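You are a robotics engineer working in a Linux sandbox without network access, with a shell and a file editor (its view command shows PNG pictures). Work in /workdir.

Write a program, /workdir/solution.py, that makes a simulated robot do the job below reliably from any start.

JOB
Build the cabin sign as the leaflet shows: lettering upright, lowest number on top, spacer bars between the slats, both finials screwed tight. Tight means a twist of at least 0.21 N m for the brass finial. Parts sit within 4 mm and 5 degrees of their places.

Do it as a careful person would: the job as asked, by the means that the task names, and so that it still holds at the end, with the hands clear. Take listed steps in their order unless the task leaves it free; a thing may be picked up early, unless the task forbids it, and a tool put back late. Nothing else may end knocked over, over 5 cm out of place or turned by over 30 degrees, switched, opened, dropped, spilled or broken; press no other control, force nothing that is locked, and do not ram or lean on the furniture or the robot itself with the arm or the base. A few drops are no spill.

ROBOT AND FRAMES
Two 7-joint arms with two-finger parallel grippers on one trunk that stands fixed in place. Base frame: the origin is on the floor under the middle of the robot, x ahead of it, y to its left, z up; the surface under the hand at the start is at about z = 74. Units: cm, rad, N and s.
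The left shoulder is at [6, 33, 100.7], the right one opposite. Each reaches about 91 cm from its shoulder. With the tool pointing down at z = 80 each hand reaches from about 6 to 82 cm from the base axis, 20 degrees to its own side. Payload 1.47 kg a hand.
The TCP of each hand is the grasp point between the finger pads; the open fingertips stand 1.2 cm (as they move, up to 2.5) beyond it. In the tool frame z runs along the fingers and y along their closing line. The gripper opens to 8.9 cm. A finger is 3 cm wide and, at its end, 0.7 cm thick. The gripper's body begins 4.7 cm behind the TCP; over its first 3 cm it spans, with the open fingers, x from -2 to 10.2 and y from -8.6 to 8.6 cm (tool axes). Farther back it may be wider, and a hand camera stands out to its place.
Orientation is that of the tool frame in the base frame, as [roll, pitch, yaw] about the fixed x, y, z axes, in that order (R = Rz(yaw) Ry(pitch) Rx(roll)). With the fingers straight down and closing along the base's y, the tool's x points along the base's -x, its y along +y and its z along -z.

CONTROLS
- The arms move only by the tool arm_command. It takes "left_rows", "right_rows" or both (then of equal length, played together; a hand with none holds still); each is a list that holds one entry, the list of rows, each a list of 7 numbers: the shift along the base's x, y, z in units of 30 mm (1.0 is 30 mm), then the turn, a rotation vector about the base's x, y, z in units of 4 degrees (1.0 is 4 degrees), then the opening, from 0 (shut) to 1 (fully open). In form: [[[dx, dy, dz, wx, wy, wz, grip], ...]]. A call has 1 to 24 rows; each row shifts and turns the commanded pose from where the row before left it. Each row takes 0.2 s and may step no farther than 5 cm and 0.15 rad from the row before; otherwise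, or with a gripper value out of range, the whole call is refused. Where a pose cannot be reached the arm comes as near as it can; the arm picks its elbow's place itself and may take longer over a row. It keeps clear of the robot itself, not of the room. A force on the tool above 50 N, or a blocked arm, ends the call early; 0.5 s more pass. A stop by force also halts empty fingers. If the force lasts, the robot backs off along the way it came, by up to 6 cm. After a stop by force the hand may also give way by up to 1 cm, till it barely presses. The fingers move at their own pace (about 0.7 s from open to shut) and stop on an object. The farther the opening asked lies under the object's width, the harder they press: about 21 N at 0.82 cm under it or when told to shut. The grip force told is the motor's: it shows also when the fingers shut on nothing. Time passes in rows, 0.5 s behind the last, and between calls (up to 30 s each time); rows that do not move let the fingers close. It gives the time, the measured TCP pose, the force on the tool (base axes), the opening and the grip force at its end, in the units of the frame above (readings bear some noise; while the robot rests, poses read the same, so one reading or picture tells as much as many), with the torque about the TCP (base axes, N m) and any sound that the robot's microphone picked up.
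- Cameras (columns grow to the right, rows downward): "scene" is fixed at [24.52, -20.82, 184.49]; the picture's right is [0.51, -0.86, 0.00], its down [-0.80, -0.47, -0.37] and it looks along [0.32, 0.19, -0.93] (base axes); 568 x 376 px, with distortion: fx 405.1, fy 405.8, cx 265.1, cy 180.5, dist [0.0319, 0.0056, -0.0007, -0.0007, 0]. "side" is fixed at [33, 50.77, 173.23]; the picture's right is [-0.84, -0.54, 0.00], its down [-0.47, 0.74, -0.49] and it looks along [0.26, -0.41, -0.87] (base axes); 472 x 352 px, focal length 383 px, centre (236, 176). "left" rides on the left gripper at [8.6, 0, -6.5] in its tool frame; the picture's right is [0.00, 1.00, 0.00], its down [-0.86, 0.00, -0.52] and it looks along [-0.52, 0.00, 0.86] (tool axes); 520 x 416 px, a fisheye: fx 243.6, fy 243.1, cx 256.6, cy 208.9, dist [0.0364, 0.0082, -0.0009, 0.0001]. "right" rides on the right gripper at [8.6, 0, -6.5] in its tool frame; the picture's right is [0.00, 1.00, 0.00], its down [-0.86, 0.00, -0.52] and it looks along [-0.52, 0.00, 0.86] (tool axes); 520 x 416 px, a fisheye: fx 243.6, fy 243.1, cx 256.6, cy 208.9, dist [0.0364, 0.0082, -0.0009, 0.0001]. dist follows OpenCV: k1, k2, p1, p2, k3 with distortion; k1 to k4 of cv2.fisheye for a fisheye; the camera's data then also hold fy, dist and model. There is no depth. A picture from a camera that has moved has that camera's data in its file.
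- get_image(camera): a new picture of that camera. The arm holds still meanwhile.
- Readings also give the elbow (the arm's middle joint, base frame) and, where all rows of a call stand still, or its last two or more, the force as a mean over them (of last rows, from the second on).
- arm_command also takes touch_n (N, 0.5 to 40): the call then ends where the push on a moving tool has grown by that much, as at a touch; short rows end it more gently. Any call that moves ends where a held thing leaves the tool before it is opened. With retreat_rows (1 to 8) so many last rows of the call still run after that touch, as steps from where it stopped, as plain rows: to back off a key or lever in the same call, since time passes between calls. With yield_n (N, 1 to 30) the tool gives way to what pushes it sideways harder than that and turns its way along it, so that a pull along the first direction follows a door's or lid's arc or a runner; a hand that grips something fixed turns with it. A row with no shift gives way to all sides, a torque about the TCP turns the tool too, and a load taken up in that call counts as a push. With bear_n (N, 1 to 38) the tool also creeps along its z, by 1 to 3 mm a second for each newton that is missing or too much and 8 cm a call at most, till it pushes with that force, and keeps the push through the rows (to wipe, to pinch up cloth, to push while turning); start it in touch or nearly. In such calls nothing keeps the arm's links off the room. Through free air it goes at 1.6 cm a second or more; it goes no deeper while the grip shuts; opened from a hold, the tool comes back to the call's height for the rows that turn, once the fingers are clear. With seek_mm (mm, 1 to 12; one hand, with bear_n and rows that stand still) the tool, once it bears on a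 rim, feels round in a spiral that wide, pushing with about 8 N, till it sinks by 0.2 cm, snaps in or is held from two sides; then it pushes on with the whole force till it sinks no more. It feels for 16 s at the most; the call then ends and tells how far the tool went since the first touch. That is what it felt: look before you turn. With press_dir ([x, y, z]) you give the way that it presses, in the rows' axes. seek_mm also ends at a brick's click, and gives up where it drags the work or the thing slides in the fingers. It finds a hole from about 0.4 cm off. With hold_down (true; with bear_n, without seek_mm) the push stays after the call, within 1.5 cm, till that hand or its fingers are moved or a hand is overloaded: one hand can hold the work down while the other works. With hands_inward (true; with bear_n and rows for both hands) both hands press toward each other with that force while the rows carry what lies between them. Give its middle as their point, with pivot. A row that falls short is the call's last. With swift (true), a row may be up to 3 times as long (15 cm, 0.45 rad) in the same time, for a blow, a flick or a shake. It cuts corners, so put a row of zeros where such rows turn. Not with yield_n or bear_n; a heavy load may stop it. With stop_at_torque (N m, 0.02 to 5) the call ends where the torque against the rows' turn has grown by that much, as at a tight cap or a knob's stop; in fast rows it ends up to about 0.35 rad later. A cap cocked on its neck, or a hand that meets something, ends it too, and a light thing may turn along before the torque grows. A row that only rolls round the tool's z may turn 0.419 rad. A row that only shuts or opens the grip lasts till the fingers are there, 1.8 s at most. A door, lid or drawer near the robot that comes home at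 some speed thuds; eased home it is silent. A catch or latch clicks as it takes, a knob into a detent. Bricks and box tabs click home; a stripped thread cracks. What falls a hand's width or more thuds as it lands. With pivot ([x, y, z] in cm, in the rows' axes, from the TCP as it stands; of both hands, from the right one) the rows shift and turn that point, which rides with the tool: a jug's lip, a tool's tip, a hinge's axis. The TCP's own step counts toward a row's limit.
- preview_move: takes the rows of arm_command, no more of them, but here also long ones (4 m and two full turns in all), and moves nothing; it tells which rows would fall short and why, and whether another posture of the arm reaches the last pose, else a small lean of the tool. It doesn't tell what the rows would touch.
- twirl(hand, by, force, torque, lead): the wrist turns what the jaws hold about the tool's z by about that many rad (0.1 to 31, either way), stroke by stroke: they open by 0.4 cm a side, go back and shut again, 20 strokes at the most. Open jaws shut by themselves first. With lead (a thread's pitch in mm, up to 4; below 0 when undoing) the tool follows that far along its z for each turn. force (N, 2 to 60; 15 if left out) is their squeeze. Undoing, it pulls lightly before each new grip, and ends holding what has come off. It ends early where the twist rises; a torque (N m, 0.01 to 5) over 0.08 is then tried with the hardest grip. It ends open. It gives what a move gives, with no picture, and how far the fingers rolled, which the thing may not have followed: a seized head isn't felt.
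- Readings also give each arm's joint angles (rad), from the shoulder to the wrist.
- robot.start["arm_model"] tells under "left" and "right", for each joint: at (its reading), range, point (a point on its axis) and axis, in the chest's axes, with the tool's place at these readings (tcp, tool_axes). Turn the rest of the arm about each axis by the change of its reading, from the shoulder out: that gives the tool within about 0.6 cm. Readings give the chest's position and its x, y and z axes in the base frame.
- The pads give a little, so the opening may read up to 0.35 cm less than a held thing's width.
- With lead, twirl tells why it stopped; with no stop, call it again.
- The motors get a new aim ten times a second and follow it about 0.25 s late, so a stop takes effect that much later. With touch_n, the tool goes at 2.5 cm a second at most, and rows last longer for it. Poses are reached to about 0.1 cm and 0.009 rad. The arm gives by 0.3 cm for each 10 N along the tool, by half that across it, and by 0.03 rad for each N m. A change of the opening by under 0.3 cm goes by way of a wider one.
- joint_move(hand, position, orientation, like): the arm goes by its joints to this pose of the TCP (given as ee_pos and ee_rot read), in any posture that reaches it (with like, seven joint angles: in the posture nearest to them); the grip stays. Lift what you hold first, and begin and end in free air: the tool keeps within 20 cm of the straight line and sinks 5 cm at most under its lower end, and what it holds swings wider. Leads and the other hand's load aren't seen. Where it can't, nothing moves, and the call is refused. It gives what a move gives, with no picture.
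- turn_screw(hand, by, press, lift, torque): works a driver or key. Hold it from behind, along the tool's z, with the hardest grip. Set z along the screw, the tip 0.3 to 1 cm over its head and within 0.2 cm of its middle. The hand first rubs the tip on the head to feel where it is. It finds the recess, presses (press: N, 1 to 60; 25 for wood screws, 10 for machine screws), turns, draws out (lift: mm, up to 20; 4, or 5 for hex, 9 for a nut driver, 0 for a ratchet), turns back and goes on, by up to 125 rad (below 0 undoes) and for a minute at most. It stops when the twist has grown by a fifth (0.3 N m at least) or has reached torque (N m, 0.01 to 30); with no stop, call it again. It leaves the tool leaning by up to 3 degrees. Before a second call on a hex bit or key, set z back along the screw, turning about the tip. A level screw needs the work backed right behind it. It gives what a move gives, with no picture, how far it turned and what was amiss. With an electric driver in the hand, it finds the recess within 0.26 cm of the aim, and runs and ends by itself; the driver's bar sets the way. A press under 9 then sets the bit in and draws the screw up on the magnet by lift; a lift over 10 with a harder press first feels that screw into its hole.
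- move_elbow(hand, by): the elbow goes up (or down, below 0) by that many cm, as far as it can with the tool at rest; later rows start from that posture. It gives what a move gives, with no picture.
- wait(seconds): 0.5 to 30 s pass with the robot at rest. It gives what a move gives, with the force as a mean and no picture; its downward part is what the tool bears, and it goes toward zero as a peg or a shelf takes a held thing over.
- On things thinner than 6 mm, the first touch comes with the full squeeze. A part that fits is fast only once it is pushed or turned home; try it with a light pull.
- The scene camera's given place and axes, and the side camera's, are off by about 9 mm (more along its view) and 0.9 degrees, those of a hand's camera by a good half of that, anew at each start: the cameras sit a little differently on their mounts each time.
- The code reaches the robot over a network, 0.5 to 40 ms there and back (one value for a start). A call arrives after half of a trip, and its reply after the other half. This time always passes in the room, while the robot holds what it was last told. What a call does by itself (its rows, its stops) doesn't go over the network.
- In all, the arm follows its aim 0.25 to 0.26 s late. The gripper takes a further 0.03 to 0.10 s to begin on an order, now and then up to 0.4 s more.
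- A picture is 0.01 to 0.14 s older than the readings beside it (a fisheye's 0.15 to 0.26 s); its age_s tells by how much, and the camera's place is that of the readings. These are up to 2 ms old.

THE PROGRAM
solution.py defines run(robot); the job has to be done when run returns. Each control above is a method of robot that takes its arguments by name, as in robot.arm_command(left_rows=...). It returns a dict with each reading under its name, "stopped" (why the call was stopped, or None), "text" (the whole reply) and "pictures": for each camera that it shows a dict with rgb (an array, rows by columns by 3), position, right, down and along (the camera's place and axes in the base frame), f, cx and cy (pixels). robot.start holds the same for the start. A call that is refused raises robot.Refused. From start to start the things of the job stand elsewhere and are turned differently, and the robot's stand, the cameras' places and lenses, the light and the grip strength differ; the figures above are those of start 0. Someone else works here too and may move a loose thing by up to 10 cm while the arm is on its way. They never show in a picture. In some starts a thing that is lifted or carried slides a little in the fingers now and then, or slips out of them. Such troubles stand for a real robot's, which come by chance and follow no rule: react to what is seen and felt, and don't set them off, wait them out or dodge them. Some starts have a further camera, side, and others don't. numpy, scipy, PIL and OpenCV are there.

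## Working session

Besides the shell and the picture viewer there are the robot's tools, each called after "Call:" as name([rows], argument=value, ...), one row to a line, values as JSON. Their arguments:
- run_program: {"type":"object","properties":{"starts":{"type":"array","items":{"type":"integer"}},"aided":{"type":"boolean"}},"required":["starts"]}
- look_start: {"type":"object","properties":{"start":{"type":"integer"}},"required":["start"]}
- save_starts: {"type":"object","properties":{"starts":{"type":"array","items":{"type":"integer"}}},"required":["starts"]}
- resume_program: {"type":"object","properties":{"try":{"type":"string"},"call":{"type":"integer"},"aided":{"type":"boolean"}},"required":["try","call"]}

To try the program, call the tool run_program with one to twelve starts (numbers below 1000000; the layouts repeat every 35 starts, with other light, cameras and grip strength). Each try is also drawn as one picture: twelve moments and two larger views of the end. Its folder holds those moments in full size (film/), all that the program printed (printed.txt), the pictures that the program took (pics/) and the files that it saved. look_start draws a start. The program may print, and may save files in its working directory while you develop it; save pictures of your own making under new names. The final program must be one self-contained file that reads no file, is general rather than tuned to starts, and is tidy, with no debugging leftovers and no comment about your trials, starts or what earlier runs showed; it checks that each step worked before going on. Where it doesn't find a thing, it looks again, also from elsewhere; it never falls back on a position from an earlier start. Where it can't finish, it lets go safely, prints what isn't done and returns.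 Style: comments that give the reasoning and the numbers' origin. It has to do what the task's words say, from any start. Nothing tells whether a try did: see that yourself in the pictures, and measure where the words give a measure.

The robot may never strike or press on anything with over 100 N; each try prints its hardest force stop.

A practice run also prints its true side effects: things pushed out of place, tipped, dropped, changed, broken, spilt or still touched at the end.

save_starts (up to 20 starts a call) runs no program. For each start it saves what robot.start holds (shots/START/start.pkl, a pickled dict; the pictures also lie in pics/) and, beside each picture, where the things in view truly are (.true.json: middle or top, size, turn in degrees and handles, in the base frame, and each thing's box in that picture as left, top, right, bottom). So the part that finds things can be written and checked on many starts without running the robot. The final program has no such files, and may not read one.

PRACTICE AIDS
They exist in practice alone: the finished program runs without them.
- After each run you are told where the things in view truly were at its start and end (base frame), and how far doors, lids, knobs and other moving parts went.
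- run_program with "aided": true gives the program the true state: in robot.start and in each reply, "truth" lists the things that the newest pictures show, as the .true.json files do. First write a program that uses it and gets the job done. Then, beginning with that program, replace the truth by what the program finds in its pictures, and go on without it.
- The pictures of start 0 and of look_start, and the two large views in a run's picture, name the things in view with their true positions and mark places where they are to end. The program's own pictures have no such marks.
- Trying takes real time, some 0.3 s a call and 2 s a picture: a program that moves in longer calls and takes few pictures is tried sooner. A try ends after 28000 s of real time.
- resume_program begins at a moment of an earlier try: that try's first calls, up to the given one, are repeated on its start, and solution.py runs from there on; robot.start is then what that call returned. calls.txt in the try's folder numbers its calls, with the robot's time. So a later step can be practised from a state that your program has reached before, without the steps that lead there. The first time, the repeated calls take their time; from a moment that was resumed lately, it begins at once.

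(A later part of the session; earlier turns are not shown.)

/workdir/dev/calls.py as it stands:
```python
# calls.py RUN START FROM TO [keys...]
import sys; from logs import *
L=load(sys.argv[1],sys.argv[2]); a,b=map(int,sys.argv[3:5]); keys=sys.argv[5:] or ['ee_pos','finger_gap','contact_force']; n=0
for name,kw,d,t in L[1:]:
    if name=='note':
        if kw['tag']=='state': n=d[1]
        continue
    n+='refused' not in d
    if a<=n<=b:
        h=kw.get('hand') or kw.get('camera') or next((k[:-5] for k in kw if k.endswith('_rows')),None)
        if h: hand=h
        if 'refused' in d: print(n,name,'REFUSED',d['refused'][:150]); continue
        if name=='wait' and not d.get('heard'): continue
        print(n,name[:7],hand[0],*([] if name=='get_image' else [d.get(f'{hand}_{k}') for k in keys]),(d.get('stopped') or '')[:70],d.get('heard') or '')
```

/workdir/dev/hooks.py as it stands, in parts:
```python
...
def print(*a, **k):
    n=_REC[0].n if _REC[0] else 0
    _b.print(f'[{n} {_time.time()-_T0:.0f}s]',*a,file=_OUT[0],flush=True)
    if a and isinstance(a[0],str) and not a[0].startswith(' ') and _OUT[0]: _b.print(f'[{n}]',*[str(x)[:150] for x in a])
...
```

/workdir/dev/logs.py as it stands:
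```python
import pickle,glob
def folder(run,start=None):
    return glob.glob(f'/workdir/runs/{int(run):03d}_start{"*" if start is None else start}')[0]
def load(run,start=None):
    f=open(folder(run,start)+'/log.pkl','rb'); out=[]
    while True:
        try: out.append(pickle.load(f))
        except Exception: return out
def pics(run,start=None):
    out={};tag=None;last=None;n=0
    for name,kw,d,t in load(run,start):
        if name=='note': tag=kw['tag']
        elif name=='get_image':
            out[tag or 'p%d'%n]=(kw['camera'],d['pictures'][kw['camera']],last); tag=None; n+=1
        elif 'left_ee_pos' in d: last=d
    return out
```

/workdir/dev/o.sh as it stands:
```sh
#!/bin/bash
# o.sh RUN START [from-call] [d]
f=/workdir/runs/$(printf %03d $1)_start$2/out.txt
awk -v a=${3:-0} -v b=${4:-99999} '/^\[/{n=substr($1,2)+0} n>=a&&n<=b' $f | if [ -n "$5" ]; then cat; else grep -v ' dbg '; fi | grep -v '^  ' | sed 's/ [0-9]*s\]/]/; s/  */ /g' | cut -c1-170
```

Call:
run_program(starts=[70,73,40,83,61,65])

```text
start 70: the program ran to its end; ended at 1230 s after 631 calls; force stops 0; side effects: none; picture: runs/023_start70/film.png
truly, at the start (base frame, cm): sign plinth middle [66.9, 3.7, 75.8], turned -80.0 degrees; grooved post middle [78.9, -17.3, 85.3], turned 101.0 degrees; grooved post middle [74.5, -41.5, 75.7], turned -62.0 degrees; blue name slat middle [57.0, -29.4, 76.6], turned -180.0 degrees; spacer bar middle [58.5, 40.6, 76.2], turned -179.0 degrees; red name slat middle [56.9, -20.2, 76.6], turned -180.0 degrees; spacer bar middle [58.6, 37.0, 76.2], turned -179.0 degrees; black name slat middle [57.0, -34.0, 76.6], turned -180.0 degrees; spacer bar middle [58.6, 33.4, 76.2], turned -179.0 degrees; green name slat middle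 [57.0, -24.8, 76.6], turned -180.0 degrees; top rail middle [53.1, 14.3, 75.1], turned 85.0 degrees; brass finial middle [75.0, 39.9, 76.9], turned 91.0 degrees; brass finial middle [75.1, 33.7, 76.9], turned 91.0 degrees; spacer board middle [62.1, 33.5, 74.8], turned -89.0 degrees; slat board middle [60.5, -27.1, 75.5], turned -90.0 degrees
truly, at the end (base frame, cm): sign plinth middle [62.9, 4.0, 75.8], turned -98.0 degrees; grooved post middle [61.2, -8.9, 86.7], turned 79.0 degrees; grooved post middle [64.7, 16.9, 86.7], turned -101.0 degrees; blue name slat middle [63.0, 4.1, 79.4], turned -97.0 degrees; spacer bar middle [63.0, 4.1, 91.4], turned -97.0 degrees; red name slat middle [63.0, 4.0, 84.2], turned 83.0 degrees; spacer bar middle [63.0, 4.0, 86.6], turned 83.0 degrees; black name slat middle [63.0, 4.1, 89.0], turned -97.0 degrees; spacer bar middle [62.9, 4.0, 81.8], turned 83.0 degrees; green name slat middle [63.0, 4.1, 93.8], turned 83.0 degrees; top rail middle [63.0, 4.0, 96.4], turned 82.0 degrees; brass finial middle [61.2, -9.0, 99.1], turned -2.0 degrees; brass finial middle [64.7, 16.9, 99.1], turned -142.0 degrees; green plaque middle [32.0, -70.0, 95.7], turned 180.0 degrees; lacquer spray can middle [-2.0, -67.0, 103.8], turned 180.0 degrees
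truly, parts that move: lacquer spray button slides from 0 (shut) to 3 (open) mm: -0 at the start, -0 to -0 on the way, -0 at the end
[48] laying the rail on a free spot
[58] drawing the plinth 8 cm nearer
[513] the finial holds a twist of 0.39 N m
[516] laying the finial on a free spot
[527] the left hand did not get hold of the finial
[552] laying the finial on a free spot
[626] the finial holds a twist of 0.28 N m
[629] the sign is built
[631] end; cpu 157 s, wall 1186 s

start 73: the program ran to its end; ended at 1156 s after 595 calls; force stops 0; side effects: none; picture: runs/023_start73/film.png
truly, at the start (base frame, cm): sign plinth middle [32.4, -6.9, 75.8], turned -98.0 degrees; grooved post middle [60.4, -32.1, 75.7], turned 3.0 degrees; grooved post middle [56.3, -9.6, 75.7], turned 86.0 degrees; blue name slat middle [36.2, -39.4, 76.6], turned -179.0 degrees; spacer bar middle [36.9, 31.2, 76.2], turned -179.0 degrees; red name slat middle [36.0, -30.2, 76.6], turned -179.0 degrees; spacer bar middle [36.9, 27.6, 76.2], turned -179.0 degrees; black name slat middle [36.3, -44.0, 76.6], turned -179.0 degrees; spacer bar middle [37.0, 24.0, 76.2], turned -179.0 degrees; green name slat middle [36.1, -34.8, 76.6], turned -179.0 degrees; top rail middle [40.6, 18.2, 76.2], turned -179.0 degrees; brass finial middle [55.2, 30.7, 76.9], turned 119.0 degrees; brass finial middle [53.5, 24.2, 76.9], turned 91.0 degrees; cabin sign leaflet middle [68.7, 24.8, 87.3], turned -91.0 degrees; spacer board middle [40.5, 24.0, 74.8], turned -89.0 degrees; slat board middle [39.6, -37.0, 75.5], turned -89.0 degrees
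truly, at the end (base frame, cm): sign plinth middle [32.4, -6.9, 75.8], turned -98.0 degrees; grooved post middle [34.2, 5.9, 86.7], turned -101.0 degrees; grooved post middle [30.5, -19.8, 86.7], turned 78.0 degrees; blue name slat middle [32.4, -7.0, 79.4], turned -98.0 degrees; spacer bar middle [32.4, -6.9, 91.4], turned 82.0 degrees; red name slat middle [32.4, -6.9, 84.2], turned -98.0 degrees; spacer bar middle [32.4, -7.0, 86.6], turned -98.0 degrees; black name slat middle [32.4, -6.9, 89.0], turned -98.0 degrees; spacer bar middle [32.4, -7.0, 81.8], turned -98.0 degrees; green name slat middle [32.4, -6.9, 93.8], turned -98.0 degrees; top rail middle [32.4, -6.9, 96.4], turned -98.0 degrees; brass finial middle [30.5, -19.8, 99.1], turned 71.0 degrees; brass finial middle [34.2, 5.9, 99.1], turned 75.0 degrees; green plaque middle [12.1, -80.0, 95.7], turned -180.0 degrees; slat board middle [39.6, -37.0, 75.5], turned -89.0 degrees
[143] the post did not go in; trying again
[488] the finial holds a twist of 0.29 N m
[539] the finial holds a twist of 0.32 N m
[542] the finial is not seen to sit in its place
[585] the finial holds a twist of 0.28 N m
[589] the sign is built
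[591] end; cpu 133 s, wall 1140 s

start 40: the program ran to its end; ended at 583 s after 349 calls; force stops 1, the hardest at 50 N; side effects: none; picture: runs/023_start40/film.png
truly, at the start (base frame, cm): sign plinth middle [63.9, -1.7, 75.8], turned 3.0 degrees; grooved post middle [79.5, -23.4, 75.7], turned 175.0 degrees; grooved post middle [66.5, -38.1, 75.7], turned -74.0 degrees; blue name slat middle [56.4, -24.8, 76.6], turned 176.0 degrees; spacer bar middle [57.3, 45.5, 76.2], turned -180.0 degrees; red name slat middle [57.1, -15.6, 76.6], turned 176.0 degrees; spacer bar middle [57.3, 41.9, 76.2], turned -180.0 degrees; black name slat middle [56.0, -29.3, 76.6], turned 176.0 degrees; spacer bar middle [57.3, 38.3, 76.2], turned -180.0 degrees; green name slat middle [56.7, -20.2, 76.6], turned 176.0 degrees; top rail middle [60.8, 32.5, 76.2], turned -180.0 degrees; brass finial middle [73.8, 44.5, 76.9], turned 90.0 degrees; brass finial middle [73.8, 38.3, 76.9], turned 90.0 degrees; green plaque middle [32.1, -65.0, 95.7], turned -180.0 degrees; lid middle [30.0, -68.0, 64.3], turned -130.0 degrees
truly, at the end (base frame, cm): sign plinth middle [52.7, 8.7, 75.8], turned -72.0 degrees; grooved post middle [79.5, -23.4, 75.7], turned 175.0 degrees; grooved post middle [56.7, -3.6, 86.7], turned 108.0 degrees; blue name slat middle [56.4, -24.8, 76.6], turned 176.0 degrees; spacer bar middle [57.3, 45.5, 76.2], turned -180.0 degrees; red name slat middle [57.1, -15.6, 76.6], turned 176.0 degrees; spacer bar middle [57.3, 41.9, 76.2], turned -180.0 degrees; black name slat middle [56.0, -29.3, 76.6], turned 176.0 degrees; spacer bar middle [57.3, 38.3, 76.2], turned -180.0 degrees; green name slat middle [56.7, -20.2, 76.6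], turned 176.0 degrees; top rail middle [60.8, 32.5, 76.2], turned -180.0 degrees; brass finial middle [73.8, 44.5, 76.9], turned 90.0 degrees; brass finial middle [73.8, 38.3, 76.9], turned 90.0 degrees; slat board middle [60.0, -22.7, 75.5], turned -94.0 degrees
truly, parts that move: lacquer spray button slides from 0 (shut) to 3 (open) mm: -0 at the start, -0 to -0 on the way, -0 at the end
[1] stopped in row 1 (right hand): the force on the tool passed its limit at 50 N (the readings are from after the stop); the commanded pose is now the me
[2] stopped in row 1 (right hand): the arm was blocked (hand on something outside); the commanded pose is now the measured one
[3] stopped in row 1 (right hand): the arm was blocked (hand on something outside); the commanded pose is now the measured one
[4] stopped in row 1 (right hand): the arm was blocked (hand on something outside); the commanded pose is now the measured one
[5] stopped in row 1 (right hand): the arm was blocked (hand on something outside); the commanded pose is now the measured one
[6] stopped in row 1 (right hand): the arm was blocked (hand on something outside); the commanded pose is now the measured one
[7] stopped in row 1 (right hand): the arm was blocked (forearm on something outside); the commanded pose is now the measured one
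[8] stopped in row 1 (right hand): the arm was blocked (forearm on something outside); the commanded pose is now the measured one
[9] the right hand fell short of a pose
[10] stopped (right hand): the arm was blocked (hand on something outside); the commanded pose is now the measured one
[55] drawing the plinth 20 cm nearer
[79] drawing the plinth 15 cm nearer
[139] the post did not go in; trying again
[159] laying the post on a free spot
[159] no hand can get at the post
[183] laying the post on a free spot
[183] no hand can get at the post
[203] laying the post on a free spot
[203] no hand can get at the post
[224] laying the post on a free spot
[224] no hand can get at the post
[244] laying the post on a free spot
[244] no hand can get at the post
[264] laying the post on a free spot
[264] no hand can get at the post
[284] laying the post on a free spot
[284] no hand can get at the post
[305] laying the post on a free spot
[305] no hand can get at the post
[326] laying the post on a free spot
[326] no hand can get at the post
[346] laying the post on a free spot
[346] no hand can get at the post
[346] CRASH RuntimeError('dev cap')
[346] end; cpu 178 s, wall 623 s

start 83: the program ran to its end; ended at 1267 s after 1151 calls; force stops 0; side effects: cabin slat blue is still touched; picture: runs/023_start83/film.png
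truly, at the start (base frame, cm): sign plinth middle [69.4, 7.4, 75.8], turned 5.0 degrees; grooved post middle [61.4, -10.1, 76.1], turned 99.0 degrees; grooved post middle [75.8, -22.3, 76.1], turned -170.0 degrees; blue name slat middle [52.3, -25.0, 76.6], turned -180.0 degrees; spacer bar middle [52.4, 46.5, 76.2], turned -179.0 degrees; red name slat middle [52.3, -15.8, 76.6], turned -180.0 degrees; spacer bar middle [52.5, 42.9, 76.2], turned -179.0 degrees; black name slat middle [57.0, -35.2, 74.6], turned 3.0 degrees; spacer bar middle [52.5, 39.3, 76.2], turned -179.0 degrees; green name slat middle [52.3, -20.4, 76.6], turned -180.0 degrees; top rail middle [56.0, 33.5, 76.2], turned -179.0 degrees; brass finial middle [68.9, 45.7, 76.9], turned 91.0 degrees; brass finial middle [68.2, 39.3, 76.9], turned 16.0 degrees; slat board middle [55.8, -22.7, 75.5], turned -90.0 degrees; spacer board middle [56.0, 39.3, 74.8], turned -89.0 degrees
truly, at the end (base frame, cm): sign plinth middle [53.9, 9.4, 75.8], turned 27.0 degrees; grooved post middle [42.3, 3.5, 86.7], turned 116.0 degrees; grooved post middle [65.6, 15.2, 86.7], turned -153.0 degrees; blue name slat middle [54.1, 9.2, 98.2], turned -153.0 degrees; spacer bar middle [52.4, 46.5, 76.2], turned -179.0 degrees; red name slat middle [49.2, -19.2, 76.6], turned -175.0 degrees; spacer bar middle [52.5, 42.9, 76.2], turned -179.0 degrees; black name slat middle [56.7, -36.4, 74.6], turned 5.0 degrees; spacer bar middle [52.5, 39.3, 76.2], turned -179.0 degrees; green name slat middle [49.2, -23.2, 76.6], turned -175.0 degrees; top rail middle [56.0, 33.5, 76.2], turned -179.0 degrees; brass finial middle [68.9, 45.7, 76.9], turned 91.0 degrees; brass finial middle [68.2, 39.3, 76.9], turned 16.0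 degrees; spacer board middle [56.0, 39.3, 74.8], turned -89.0 degrees; slat board middle [52.8, -25.4, 75.5], turned -85.0 degrees
not go in; trying again
[613] the slat 18 did not go in; trying again
[622] the slat 18 did not go in; trying again
[631] the slat 18 did not go in; trying again
[640] the slat 18 did not go in; trying again
[649] the slat 18 did not go in; trying again
[658] the slat 18 did not go in; trying again
[667] the slat 18 did not go in; trying again
[668] the slat 18 does not go into its place
[697] the slat 18 did not go in; trying again
[706] the slat 18 did not go in; trying again
[715] the slat 18 did not go in; trying again
[724] the slat 18 did not go in; trying again
[733] the slat 18 did not go in; trying again
[742] the slat 18 did not go in; trying again
[751] the slat 18 did not go in; trying again
[760] the slat 18 did not go in; trying again
[769] the slat 18 did not go in; trying again
[778] the slat 18 did not go in; trying again
[787] the slat 18 did not go in; trying again
[796] the slat 18 did not go in; trying again
[797] the slat 18 does not go into its place
[828] the slat 18 did not go in; trying again
[837] the slat 18 did not go in; trying again
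[846] the slat 18 did not go in; trying again
[855] the slat 18 did not go in; trying again
[864] the slat 18 did not go in; trying again
[873] the slat 18 did not go in; trying again
[882] the slat 18 did not go in; trying again
[891] the slat 18 did not go in; trying again
[900] the slat 18 did not go in; trying again
[901] the slat 18 has shifted in the fingers
[964] the slat 18 did not go in; trying again
[973] the slat 18 did not go in; trying again
[982] the slat 18 did not go in; trying again
[991] the slat 18 did not go in; trying again
[1000] the slat 18 did not go in; trying again
[1009] the slat 18 did not go in; trying again
[1018] the slat 18 did not go in; trying again
[1027] the slat 18 did not go in; trying again
[1036] the slat 18 did not go in; trying again
[1045] the slat 18 did not go in; trying again
[1046] the slat 18 has shifted in the fingers
[1077] the slat 18 did not go in; trying again
[1086] the slat 18 did not go in; trying again
[1095] the slat 18 did not go in; trying again
[1104] the slat 18 did not go in; trying again
[1113] the slat 18 did not go in; trying again
[1122] the slat 18 did not go in; trying again
[1131] the slat 18 did not go in; trying again
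[1140] the slat 18 did not go in; trying again
[1149] the slat 18 did not go in; trying again
[1150] the slat 18 has shifted in the fingers
[1150] CRASH RuntimeError('dev cap')
[1150] end; cpu 177 s, wall 1331 s

start 61: the program ran to its end; ended at 1207 s after 603 calls; force stops 0; side effects: none; picture: runs/023_start61/film.png
truly, at the start (base frame, cm): sign plinth middle [58.1, 13.9, 75.8], turned -16.0 degrees; grooved post middle [55.7, -4.0, 75.7], turned 71.0 degrees; grooved post middle [82.8, -8.0, 75.7], turned -120.0 degrees; blue name slat middle [57.3, -25.0, 76.6], turned 180.0 degrees; spacer bar middle [55.9, 45.6, 76.2], turned -175.0 degrees; red name slat middle [57.3, -15.8, 76.6], turned 180.0 degrees; spacer bar middle [56.2, 42.0, 76.2], turned -175.0 degrees; black name slat middle [51.4, -34.5, 76.4], turned -147.0 degrees; spacer bar middle [56.5, 38.4, 76.2], turned -175.0 degrees; green name slat middle [57.3, -20.4, 76.6], turned 180.0 degrees; top rail middle [60.5, 32.9, 76.2], turned -175.0 degrees; brass finial middle [73.3, 47.4, 76.9], turned 178.0 degrees; brass finial middle [73.0, 39.8, 76.9], turned 95.0 degrees; spacer board middle [60.0, 38.7, 74.8], turned -85.0 degrees; slat board middle [60.8, -22.7, 75.5], turned -90.0 degrees
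truly, at the end (base frame, cm): sign plinth middle [54.5, 5.8, 75.8], turned -59.0 degrees; grooved post middle [61.2, -5.4, 86.7], turned 118.0 degrees; grooved post middle [47.8, 16.9, 86.7], turned -62.0 degrees; blue name slat middle [54.5, 5.8, 79.4], turned -58.0 degrees; spacer bar middle [54.5, 5.8, 91.4], turned 121.0 degrees; red name slat middle [54.5, 5.7, 84.2], turned 122.0 degrees; spacer bar middle [54.5, 5.7, 86.6], turned 122.0 degrees; black name slat middle [54.5, 5.8, 89.0], turned -59.0 degrees; spacer bar middle [54.5, 5.7, 81.8], turned 121.0 degrees; green name slat middle [54.5, 5.8, 93.8], turned 121.0 degrees; top rail middle [54.5, 5.9, 96.4], turned 121.0 degrees; brass finial middle [61.2, -5.4, 99.1], turned 155.0 degrees; brass finial middle [47.8, 16.9, 99.1], turned 104.0 degrees; green plaque middle [32.0, -65.0, 95.7], turned 180.0 degrees; lacquer spray can middle [-2.0, -62.0, 103.8], turned 180.0 degrees
[47] drawing the plinth 9 cm nearer
[69] laying the post on a free spot
[88] drawing the plinth 10 cm nearer
[462] the rail is not seen to sit in its place
[499] the finial did not go in; trying again
[526] the finial holds a twist of 0.31 N m
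[529] laying the finial on a free spot
[598] the finial holds a twist of 0.34 N m
[601] the sign is built
[603] end; cpu 147 s, wall 1107 s

start 65: the program ran to its end; ended at 1291 s after 701 calls; force stops 0; side effects: none; picture: runs/023_start65/film.png
truly, at the start (base frame, cm): sign plinth middle [55.0, 8.7, 75.8], turned 63.0 degrees; grooved post middle [72.3, -33.8, 85.3], turned 8.0 degrees; grooved post middle [78.9, -31.9, 76.1], turned 169.0 degrees; blue name slat middle [57.3, -25.0, 76.6], turned 180.0 degrees; spacer bar middle [57.7, 46.0, 76.2], turned -178.0 degrees; red name slat middle [57.3, -15.8, 76.6], turned 180.0 degrees; spacer bar middle [57.8, 42.4, 76.2], turned -178.0 degrees; black name slat middle [52.8, -35.9, 74.6], turned 169.0 degrees; spacer bar middle [57.9, 38.8, 76.2], turned -178.0 degrees; green name slat middle [57.3, -20.4, 76.6], turned 180.0 degrees; top rail middle [61.6, 33.2, 76.2], turned -178.0 degrees; brass finial middle [74.2, 45.6, 76.9], turned 92.0 degrees; brass finial middle [74.4, 39.4, 76.9], turned 92.0 degrees; slat board middle [60.8, -22.7, 75.5], turned -90.0 degrees
truly, at the end (base frame, cm): sign plinth middle [55.0, 8.7, 75.8], turned 63.0 degrees; grooved post middle [49.0, -2.8, 86.7], turned 60.0 degrees; grooved post middle [60.9, 20.3, 86.7], turned -120.0 degrees; blue name slat middle [55.0, 8.8, 79.4], turned -117.0 degrees; spacer bar middle [55.0, 8.8, 91.4], turned 63.0 degrees; red name slat middle [55.0, 8.7, 84.2], turned -117.0 degrees; spacer bar middle [55.0, 8.8, 86.6], turned 63.0 degrees; black name slat middle [55.0, 8.8, 89.0], turned 63.0 degrees; spacer bar middle [55.0, 8.8, 81.8], turned -117.0 degrees; green name slat middle [55.0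, 8.8, 93.8], turned -117.0 degrees; top rail middle [55.0, 8.8, 96.4], turned 63.0 degrees; brass finial middle [49.0, -2.8, 99.1], turned 131.0 degrees; brass finial middle [60.9, 20.3, 99.1], turned 161.0 degrees; green plaque middle [32.0, -65.0, 95.7], turned 180.0 degrees; lacquer spray can middle [-2.0, -62.0, 103.8], turned 180.0 degrees
truly, parts that move: lacquer spray button slides from 0 (shut) to 3 (open) mm: -0 at the start, -0 to -0 on the way, -0 at the end
[108] the right hand did not get hold of the post
[354] the slat 14 did not go in; trying again
[451] the rail has slipped out of the fingers
[564] the finial holds a twist of only 0.20 N m
[592] the finial holds a twist of 0.34 N m
[621] the finial did not go in; trying again
[628] the finial did not go in; trying again
[635] the finial did not go in; trying again
[642] the finial did not go in; trying again
[666] the finial holds a twist of 0.33 N m
[669] the finial is not seen to sit in its place
[696] the finial holds a twist of 0.32 N m
[700] the sign is built
[701] end; cpu 138 s, wall 1225 s
```

```bash
cd /workdir; ls runs/023_start70/film; python - <<'E'
from PIL import Image
print(Image.open('/workdir/runs/023_start70/film.png').size)
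import glob
for f in sorted(glob.glob('/workdir/runs/023_start70/film/*'))[-3:]: print(f,Image.open(f).size)
E
python dev/calls.py 23 40 1 13 ee_pos ee_rot contact_force elbow | cut -c1-150; python - <<'E'
import sys; sys.path.insert(0,'/workdir/dev')
from logs import *
s=load(23,40)[0][2]
for k,v in s.items():
    if k not in('pictures','arm_model','text'): print(k,v)
E
```

```text
00_0s.png
01_43s.png
02_93s.png
03_125s.png
04_184s.png
05_259s.png
06_356s.png
07_495s.png
08_685s.png
09_870s.png
10_1024s.png
11_1230s.png
(1280, 1000)
/workdir/runs/023_start70/film/09_870s.png (640, 400)
/workdir/runs/023_start70/film/10_1024s.png (640, 400)
/workdir/runs/023_start70/film/11_1230s.png (640, 400)
1 arm_com r [29.03, -51.04, 104.9] [3.138, -0.003, -3.14] [-0.1, -0.1, 0.3] [-2.77, -22.91, 127.28] stopped in row 1 (right hand): the force on the to
2 arm_com r [28.56, -50.59, 104.89] [3.117, -0.024, -3.14] [-0.4, -0.2, 0.0] [-2.74, -22.78, 127.29] stopped in row 1 (right hand): the arm was blocke
3 arm_com r [28.24, -50.26, 104.91] [3.105, -0.038, -3.138] [0.1, 0.0, 0.1] [-2.74, -22.78, 127.29] stopped in row 1 (right hand): the arm was blocked
4 arm_com r [27.95, -49.97, 104.94] [3.093, -0.052, -3.138] [0.0, 0.5, 0.2] [-2.69, -22.92, 127.48] stopped in row 1 (right hand): the arm was blocked
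5 arm_com r [27.16, -49.29, 105.01] [3.067, -0.082, -3.135] [-0.2, -0.4, -0.2] [-2.32, -22.64, 127.44] stopped in row 1 (right hand): the arm was bloc
6 arm_com r [26.81, -48.94, 105.06] [3.054, -0.096, -3.135] [-0.2, -0.2, -0.4] [-2.32, -22.64, 127.44] stopped in row 1 (right hand): the arm was bloc
7 arm_com r [26.2, -48.12, 105.08] [3.023, -0.122, -3.131] [-2.4, -2.0, 4.6] [-2.74, -23.19, 127.36] stopped in row 1 (right hand): the arm was blocke
8 arm_com r [25.67, -46.2, 104.37] [2.99, -0.15, -3.124] [0.2, -0.4, -0.9] [-2.93, -22.51, 127.13] stopped in row 1 (right hand): the arm was blocked 
9 arm_com r [25.16, -45.66, 106.18] [2.972, -0.166, -3.122] [-0.2, 0.4, 0.3] [-3.16, -22.85, 127.19]  
10 joint_m l [35.94, 60.3, 106.31] [3.086, 0.004, 2.88] [1.7, -1.6, 0.3] [4.26, 29.57, 130.21] stopped (right hand): the arm was blocked (hand on some
11 joint_m l [48.1, 21.41, 104.32] [-3.14, -0.548, -0.002] [-0.2, -0.9, 0.3] [-3.34, 35.8, 128.88]  
13 get_ima l  
stopped None
clock 0.0
left_ee_pos [32.88, 62.71, 106.6]
left_ee_rot [3.141, 0.0, -3.141]
left_contact_force [-0.5, 0.1, 0.7]
left_moment [0.03, 0.01, -0.02]
left_finger_gap 8.87
left_grasp_force 0.1
left_joint angles [-0.983, -0.269, 0.127, 2.033, 0.035, 1.375, 2.276]
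left_elbow [4.91, 30.15, 130.28]
right_ee_pos [29.13, -51.1, 104.1]
right_ee_rot [3.141, 0.0, 3.141]
right_contact_force [1.2, 0.5, 0.4]
right_moment [-0.01, 0.0, 0.0]
right_finger_gap 8.88
right_grasp_force 0.1
right_joint angles [-0.817, -0.646, 0.113, 2.393, 0.07, 1.393, 2.403]
right_elbow [-2.77, -22.91, 127.28]
chest position [-0.01, -0.0, 100.72]
chest axes [[1.0, 0.0004, 0.0], [-0.0004, 1.0, 0.0], [0.0, 0.0, 1.0]]
```

View /workdir/runs/023_start40/film.png

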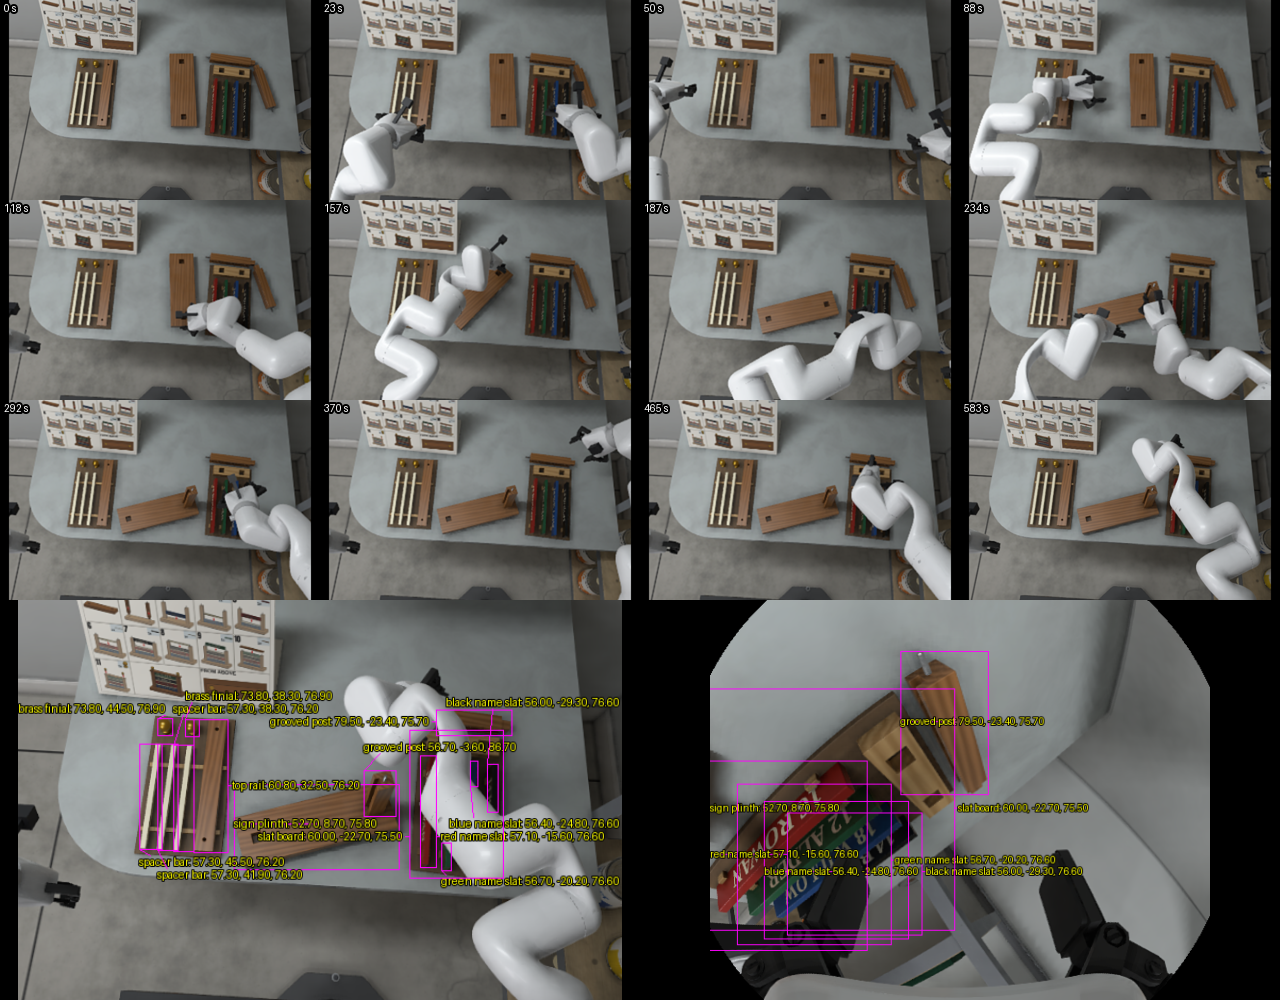

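```bash
cd /workdir && dev/o.sh 23 83 0 300 d | grep -v 'dbg track\|dbg ->\|dbg text\|dbg pull' | cut -c1-150 | head -90
```

```text
[13] dbg slat board [-1. 0.73 0.2 ]
[13] dbg spacer board [-1. 0.53 0.65 0.3 0.41 0.6 0.63 0.41 0.38 0.64 0.27 0.7 0.6 0.39 0.51 0.21 0.43]
[13] dbg plinth [-1. 0.5 0.2 0.18 0.05 0.5 0.5 0.34 0.34 0.33 0.5 0.5 0.5 0.21 0.45 0.2 0.23 0.47 0.49]
[31] dbg slat board [-1. 0.79 0.24]
[31] dbg spacer board [-1. 0.69 0.51 0.17 0.31 0.21 0.35 0.69 0.15 0.35 0.4 0.69 0.38 0.57 0.41 0.64 0.54]
[31] dbg plinth [-1. 0.59 0.16 0.12 0.06 0.34 0.59 0.59 0.6 0.47 0.45 0.12 0.58 0.54 0.41 0.6 0.11 0.43 0.42]
[31] dbg slat board [0.3 0.97 0.49]
[31] dbg spacer board [0.3 0.72 0.9 ]
[31] dbg plinth [0.3 0.75]
[31] dbg red [0.3 0.83 0.17 0.28 0.25]
[31] dbg green [0.3 0.82 0.3 0.37 0.19]
[31] dbg blue [0.3 0.86 0.31 0.26 0.42]
[31] dbg finial [0.3 0.73 0.26 0.29 0.27 0.21 0.26 0.48 0.48 0.24]
[31] dbg finial [0.3 0.71 0.3 0.3 0.29 0.32 0.3 0.34 0.31 0.3 0.71 0.71 0.71 0.71 0.71 0.71 0.71 0.71 0.71 0.71 0.71 0.71 0.71 0.71]
[31] dbg spacer [0.3 0.88]
[31] dbg spacer [0.3 0.89]
[31] dbg spacer [0.3 0.85]
[31] dbg rail [0.3 0.9 0.9 0.9 0.26]
[31] dbg post [0.3 0.77 0.5 0.78 0.51 0.76 0.24]
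[31] dbg post [ 0.3 0.63 0.39 0.24 0.18 0.6 0.18 0.63 0.48 -0.25 0.24 0.63 0.28 0.56 -0.67 0.19 -0.24 0.63 0.2 0.16 -0.09]
[31] dbg black [0.3 0.05 0.8 0.79 0.8 ]
[31] dbg slat board [1.02 1.02 0.53]
[46] dbg groove [-0.12 0. 0. -0.19] [2.39 0. 0. 0.53]
[46] dbg groove [ 0. -0.11 0. 0.16] [4.12 0.44 0. 0.97]
[46] == checkpoint post
[46] drawing the plinth 10 cm nearer
[52] hooked left [ 0. -0.5 -0.87] [-0. -0.05 -0.9 ] [-0.7 0. 0.9]
[54] pinched 2.87 2.85 [ 1.16 -0.37 -0.05]
[55] towed None [ 0.37 0.22 -0.65] 2.87 [5.6 0.8 0.4] [ 0.05 -0.31 -0.06]
[67] review plinth [59.93 5.99 75.8 ] True lost
[67] towed from [56.38 6.27] [82.27 8.61] aim [46.72 3.69] [72.43 7.55] got [47.07 4.04] [72.78 7.93]
[67] drawing the plinth 4 cm nearer
[73] hooked left [-0.64 0. -0.77] [ 0.01 -0.04 -0.99] [ 0.2 -0.3 0.2]
[75] pinched 4.41 4.35 [0.18 0.06 0.03]
[76] towed None [ 0.31 0.11 -0.76] 4.41 [5.7 0.9 0.4] [-0.01 -0.1 -0.34]
[88] review plinth [56.4 5.98 75.8 ] True lost
[88] towed from [72.78 7.93] [47.07 4.04] aim [68.78 7.93] [43.2 3.3] got [69.23 8.12] [43.58 3.84]
[88] drawing the plinth 8 cm nearer
[95] hooked left [-0.64 0. -0.77] [ 0.09 0.06 -1.19] [0.5 0.2 0. ]
[97] pinched 4.39 4.35 [-0.05 -0.02 0.02]
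[98] towed None [ 0.16 0.03 -0.9 ] 4.39 [ 3. -1.9 0.1] [ 0.35 0.29 -0.18]
[110] review plinth [53.89 9.39 75.8 ] True lost
[110] towed from [69.23 8.12] [43.58 3.84] aim [65.23 15.05] [42.49 2.43] got [65.52 15.19] [42.26 3.58]
[120] dbg post [ 0.64 0.1 0.05 0.03 -0.04 0.08 -0.05]
[120] dbg groove [ 0.08 0.01 -0.14 0. ] [0.18 1.79 0.58 0. ]
[136] dbg groove [ 0. 0. 0. -0.02] [0. 0. 0. 0.48]
[136] off [0.69 0.51 2.25] turn [ 0.62 -5.98 -0.03] hold [0.86 0.01 1.22] mouths [42.25 3.55]
[142] dbg groove [ 0. 0. 0. -0.05] [0. 0. 0. 0.33]
[142] off [ 0.09 -0.07 2.16] turn [-0.24 -0.25 0.3 ] hold [0.83 0.02 1.2 ] mouths [42.21 3.54]
[146] dbg groove [-0. 0. 0. -0.04] [0. 0. 0. 0.32]
[146] off [-0.07 0.1 0.53] turn [ 0.42 0.04 -0.18] hold [0.82 0.02 1.21] mouths [42.2 3.55]
[147] at 0.3 [ 0.04 -0.06 0.33]
[148] entered [ 0.06 -0.08 -0.65] [ 0.3 0.1 -2.1] [ 0.02 0.03 -0.01]
[151] dbg groove [-0. 0. 0. -0.04] [0. 0. 0. 0.31]
[151] off [ 0.03 -0.07 -0.64] turn [-0.25 -0.04 -0.21] hold [0.81 0.02 1.21] mouths [42.22 3.54]
[153] seat [-0.4 -0.4 -0.6] [0. 0. 0.01] [-0.06 -0.08 0.1 ]
[158] built True [-0. -0.13 0.01] [-0.02 0.1 -0.21]
[158] == checkpoint post
[168] dbg post [0.66 0.12 0.41 0.56 0.17 0.11 0.02]
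[168] dbg groove [ 0. 0. 0.09 -0.03] [0. 0. 0.57 1.71]
[177] the right hand did not get hold of the post
[189] dbg slat board [0.35 0.63 1.04]
[189] dbg red [ 0.35 0.32 0.06 0.12 0.07 0.22 0.12 0.09 0.15 -0.57 -0.51 -0.2 -0.34]
[189] dbg green [0.35 0.69 0.06 0.7 0.14 0.19 0.7 0.71 0.13 0.71 0.67 0.71 0.71 0.65 0.43 0.71 0.7 0.71 0.36]
[189] review post [ 75.42 -22.95 75.63] False lost slat 16
[189] == checkpoint post
[198] dbg post [0.68 0.63 0.41 0.63 0.41 0.24 0.19]
[198] dbg groove [ 0.25 -0.07 0.04 0. ] [0.13 2.33 0.04 0. ]
[216] dbg groove [ 0. -0.12 -0.02 0. ] [0. 0.59 0.08 0. ]
[231] dbg groove [ 0. -0.03 -0.04 0. ] [0. 1.07 0.32 0. ]
[231] off [ 0.02 -0.02 2.15] turn [-0.2 0.17 -0.19] hold [0.02 0. 9.2 ] mouths [65.48 15.15]
[235] dbg groove [ 0. -0.03 -0.04 0. ] [0. 1.15 0.31 0. ]
[235] off [-0.02 -0.1 0.53] turn [ 0.22 -0.12 -0.18] hold [0.02 0.01 9.2 ] mouths [65.46 15.15]
[236] at 0.3 [0.04 0.1 0.27]
[237] entered [ 0.02 -0.01 -0.73] [ 0. -0.3 -1.4] [-0.09 -0.06 0. ]
[240] dbg groove [ 0. -0.03 -0.03 0. ] [0. 1.16 0.32 0. ]
[240] off [ 0.03 0.03 -0.71] turn [-0.05 0.19 0.34] hold [0.02 0.01 9.2 ] mouths [65.46 15.12]
[242] seat [ 0.4 0.1 -0.8] [-0.03 -0.04 -0.03] [0.04 0.02 0.05]
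[247] built True [0.05 0.03 0.04] [-0.05 -0.01 -0.06]
[247] == checkpoint blue
[256] dbg blue [0.87 0.84 0.2 0.06 0.84]
[273] off [ 0.01 -0.16 4.31] [-0.02 -0.09 4.41] turn [ 0.09 -0.24 -0.19] hold [2.97 0.04 2.14] mouths [64.51 14.7 ] [43.29 3.95]
[277] off [-0.02 0.35 0.71] [0.05 0.22 0.61] turn [-0.12 0.25 0.37] hold [3.04 0.01 2.16] mouths [64.51 14.64] [43.31 3.97]
[278] at 0.3 [ 0.09 -0.08 0.29] [ 0.06 -0.01 0.25]
[279] entered [-0.01 -0.15 -0.01] [-0.02 -0.13 -0. ] [ 0.3 -0.2 0. ] [-0.06 0.08 0.04]
[282] off [-0.01 -0.11 -0.17] [-0.11 0.09 0.08] turn [-0.08 -0.62 -0.52] hold [3.03 0.02 2.21] mouths [64.55 14.62] [43.31 3.77]
[282] the slat 18 did not go in; trying again
[286] off [-0.06 0.06 0.6 ] [ 0.04 -0.13 0.68] turn [-0.12 -0.18 0.54] hold [3.01 0.02 2.18] mouths [64.52 14.64] [43.31 3.94]
[287] at 0.3 [0.04 0.06 0.31] [0.05 0.03 0.23]
[288] entered [ 0.01 -0.07 -0.05] [ 0. -0.06 0.03] [ 0.8 -0.8 -1.1] [0. 0.02 0.05]
```

```bash
cd /workdir && export OMP_NUM_THREADS=1 && python dev/calls.py 23 83 111 180 ee_pos finger_gap contact_force | grep -v '^1[3-5]' | cut -c1-140; cat dev/zoom.py; python dev/zoom.py w=110 23:83:114,117,120:124@61.4,-10.1,76.1
```

```text
111 joint_m r [60.91, -18.25, 93.54] 8.9 [0.0, -0.2, -0.4]  
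113 get_ima r  
114 joint_m r [51.93, -2.8, 91.34] 8.9 [0.6, 1.0, -0.6]  
116 get_ima r  
117 joint_m r [45.79, -1.09, 82.65] 8.9 [-1.3, -0.2, 1.2]  
118 joint_m r [46.51, -15.58, 87.42] 8.9 [-0.8, -1.1, -0.5]  
120 get_ima r  
121 joint_m l [60.85, -9.64, 84.46] 8.88 [0.1, 0.2, -0.1]  
123 get_ima l  
124 arm_com l [60.84, -9.63, 84.47] 7.0 [0.3, -0.7, -0.2]  
125 arm_com l [60.93, -9.39, 84.65] 7.0 [0.3, -0.6, -0.4]  
126 arm_com l [60.89, -9.49, 77.76] 7.0 [-0.5, -0.1, -0.5]  
127 arm_com l [60.94, -9.37, 77.81] 3.4 [-1.0, 2.6, 2.2]  
128 arm_com l [61.0, -9.37, 84.77] 3.4 [0.2, 0.5, -2.0]  
129 joint_m l [34.93, 20.39, 117.94] 3.4 [0.2, 0.4, -1.6]  
161 get_ima r  
162 joint_m r [69.64, -12.18, 90.92] 8.9 [-0.7, 0.5, -0.6]  
164 get_ima r  
165 joint_m r [70.48, -20.17, 85.07] 8.9 [1.1, -0.7, -0.2]  
166 joint_m r [61.75, -26.94, 88.11] 8.9 [-1.2, 0.4, 0.4]  
168 get_ima r  
169 joint_m r [75.89, -22.54, 84.52] 8.9 [-0.6, 0.4, 1.2]  
171 get_ima r  
172 arm_com r [75.88, -22.53, 84.48] 6.98 [0.4, 0.6, -0.4]  
173 arm_com r [75.85, -22.65, 84.47] 6.98 [-0.4, 0.1, -0.1]  
174 arm_com r [75.82, -22.63, 77.82] 6.98 [-0.4, 0.6, -0.3] stopped in row 14 (right hand): the force on the tool changed by as mu 
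175 arm_com r [76.0, -22.52, 78.52] 4.11 [1.0, 0.0, 5.7]  
176 arm_com r [76.07, -22.48, 78.72] 6.96 [-0.6, 0.8, 0.0]  
177 arm_com r [75.97, -22.57, 84.58] 6.96 [-1.1, 0.1, 0.4]  
180 joint_m r [66.24, -5.87, 99.66] 6.96 [0.2, -0.5, -0.2]  
# usage: zoom.py [raw] [w=40] run:start:call[:stateat]@x,y,z ... crops around a base-frame point
exec(open('/workdir/dev/off.py').read())
ims=[];lab=[]; w=next((int(a[2:]) for a in sys.argv if a[:2]=='w='),40); sc=max(1,round(240/w))
for a in sys.argv[1:]:
    if ':' not in a: continue
    a,p=a.split('@'); p=np.array(eval(p),float); run,s,calls,*at=a.split(':')
    for c in calls.split(','):
        cell,views=snap(run,s,[int(c)],int(at[0]) if at else None); v=views[0]
        u=np.round(v.project(p)).astype(int); crop=v.image[max(u[1]-w,0):u[1]+w,max(u[0]-w,0):u[0]+w]
        v.image=255*(v.image/np.percentile(crop,99.5))**.7
        ims.append(overlay(v,[] if 'raw' in sys.argv else cell.things,sc).crop(tuple(np.r_[u-w,u+w]*sc))); lab.append(f'{run}:{s}:{c}')
mont(ims,'/workdir/tmp/a.png',min(len(ims),3 if len(ims)!=4 else 2),1,lab)
```

View /workdir/tmp/a.png

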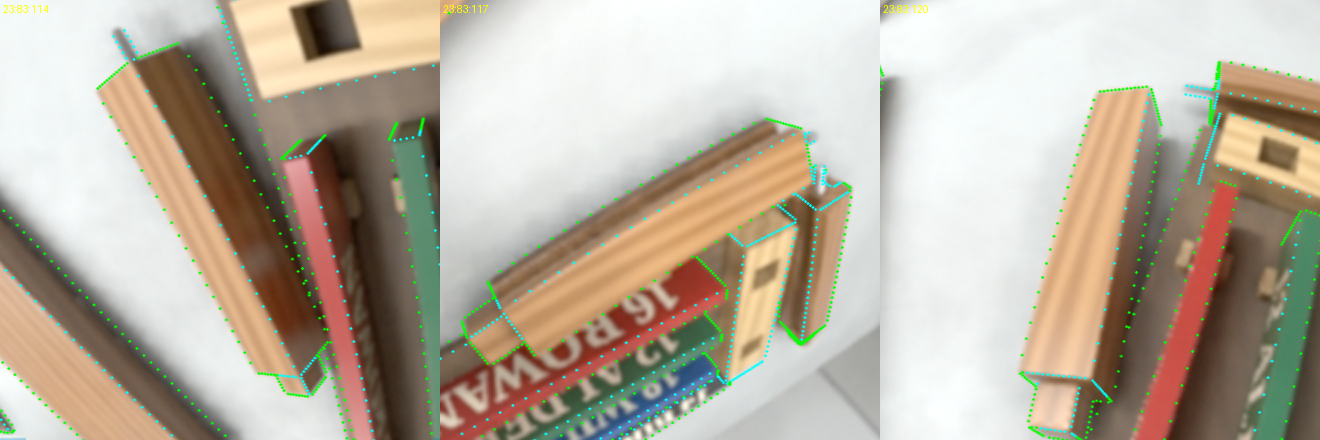

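```bash
cd /workdir && export OMP_NUM_THREADS=1 && python dev/zoom.py w=120 23:83:123,161,168,171,183,186:124@66,-20,76;  python dev/calls.py 23 83 177 190 ee_pos finger_gap contact_force | cut -c1-140; grep -h 'dbg groove' runs/023*/out.txt runs/019*/out.txt | tr -d '[]' | awk '{for(k=0;k<4;k++) if($(9+k)>0.2) printf "%.2f\n", $(5+k)}' | sort -n | awk '{b=sprintf("%.2f",int(($1+1)*50)/50-1); c[b]++} END{for(k in c) print k,c[k]}' | sort -n | tr '\n' ';'
```

```text
177 arm_com r [75.97, -22.57, 84.58] 6.96 [-1.1, 0.1, 0.4]  
180 joint_m r [66.24, -5.87, 99.66] 6.96 [0.2, -0.5, -0.2]  
181 arm_com r [66.24, -5.83, 99.66] 8.88 [0.6, -0.1, -0.2]  
183 get_ima r  
184 joint_m r [73.53, -34.83, 103.39] 8.88 [0.3, -0.9, -0.8]  
186 get_ima r  
187 joint_m r [57.72, -15.98, 99.76] 8.88 [0.6, -0.6, 0.3]  
189 get_ima r  
190 joint_m r [64.96, -16.48, 90.62] 8.88 [-1.1, 0.5, -0.1]  
-0.32 1;-0.26 1;-0.24 2;-0.20 1;-0.18 3;-0.16 2;-0.14 9;-0.12 6;-0.10 8;-0.08 17;-0.06 31;-0.04 39;-0.02 20;0.00 14;0.02 2;0.04 1;0.06 1;0.08 1;0.14 2;0.20 1;0.24 1;0.28 2;0.32 5;0.34 6;0.36 1;0.44 2;0.46 1;0.48 3;0.52 1;0.54 3;0.56 2;0.58 2;0.60 1;0.62 2;0.64 2;0.66 1;0.68 1;0.72 2;0.74 2;0.78 5;0.80 3;0.84 2;0.86 3;0.88 1;0.90 4;0.92 1;0.94 1;
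```

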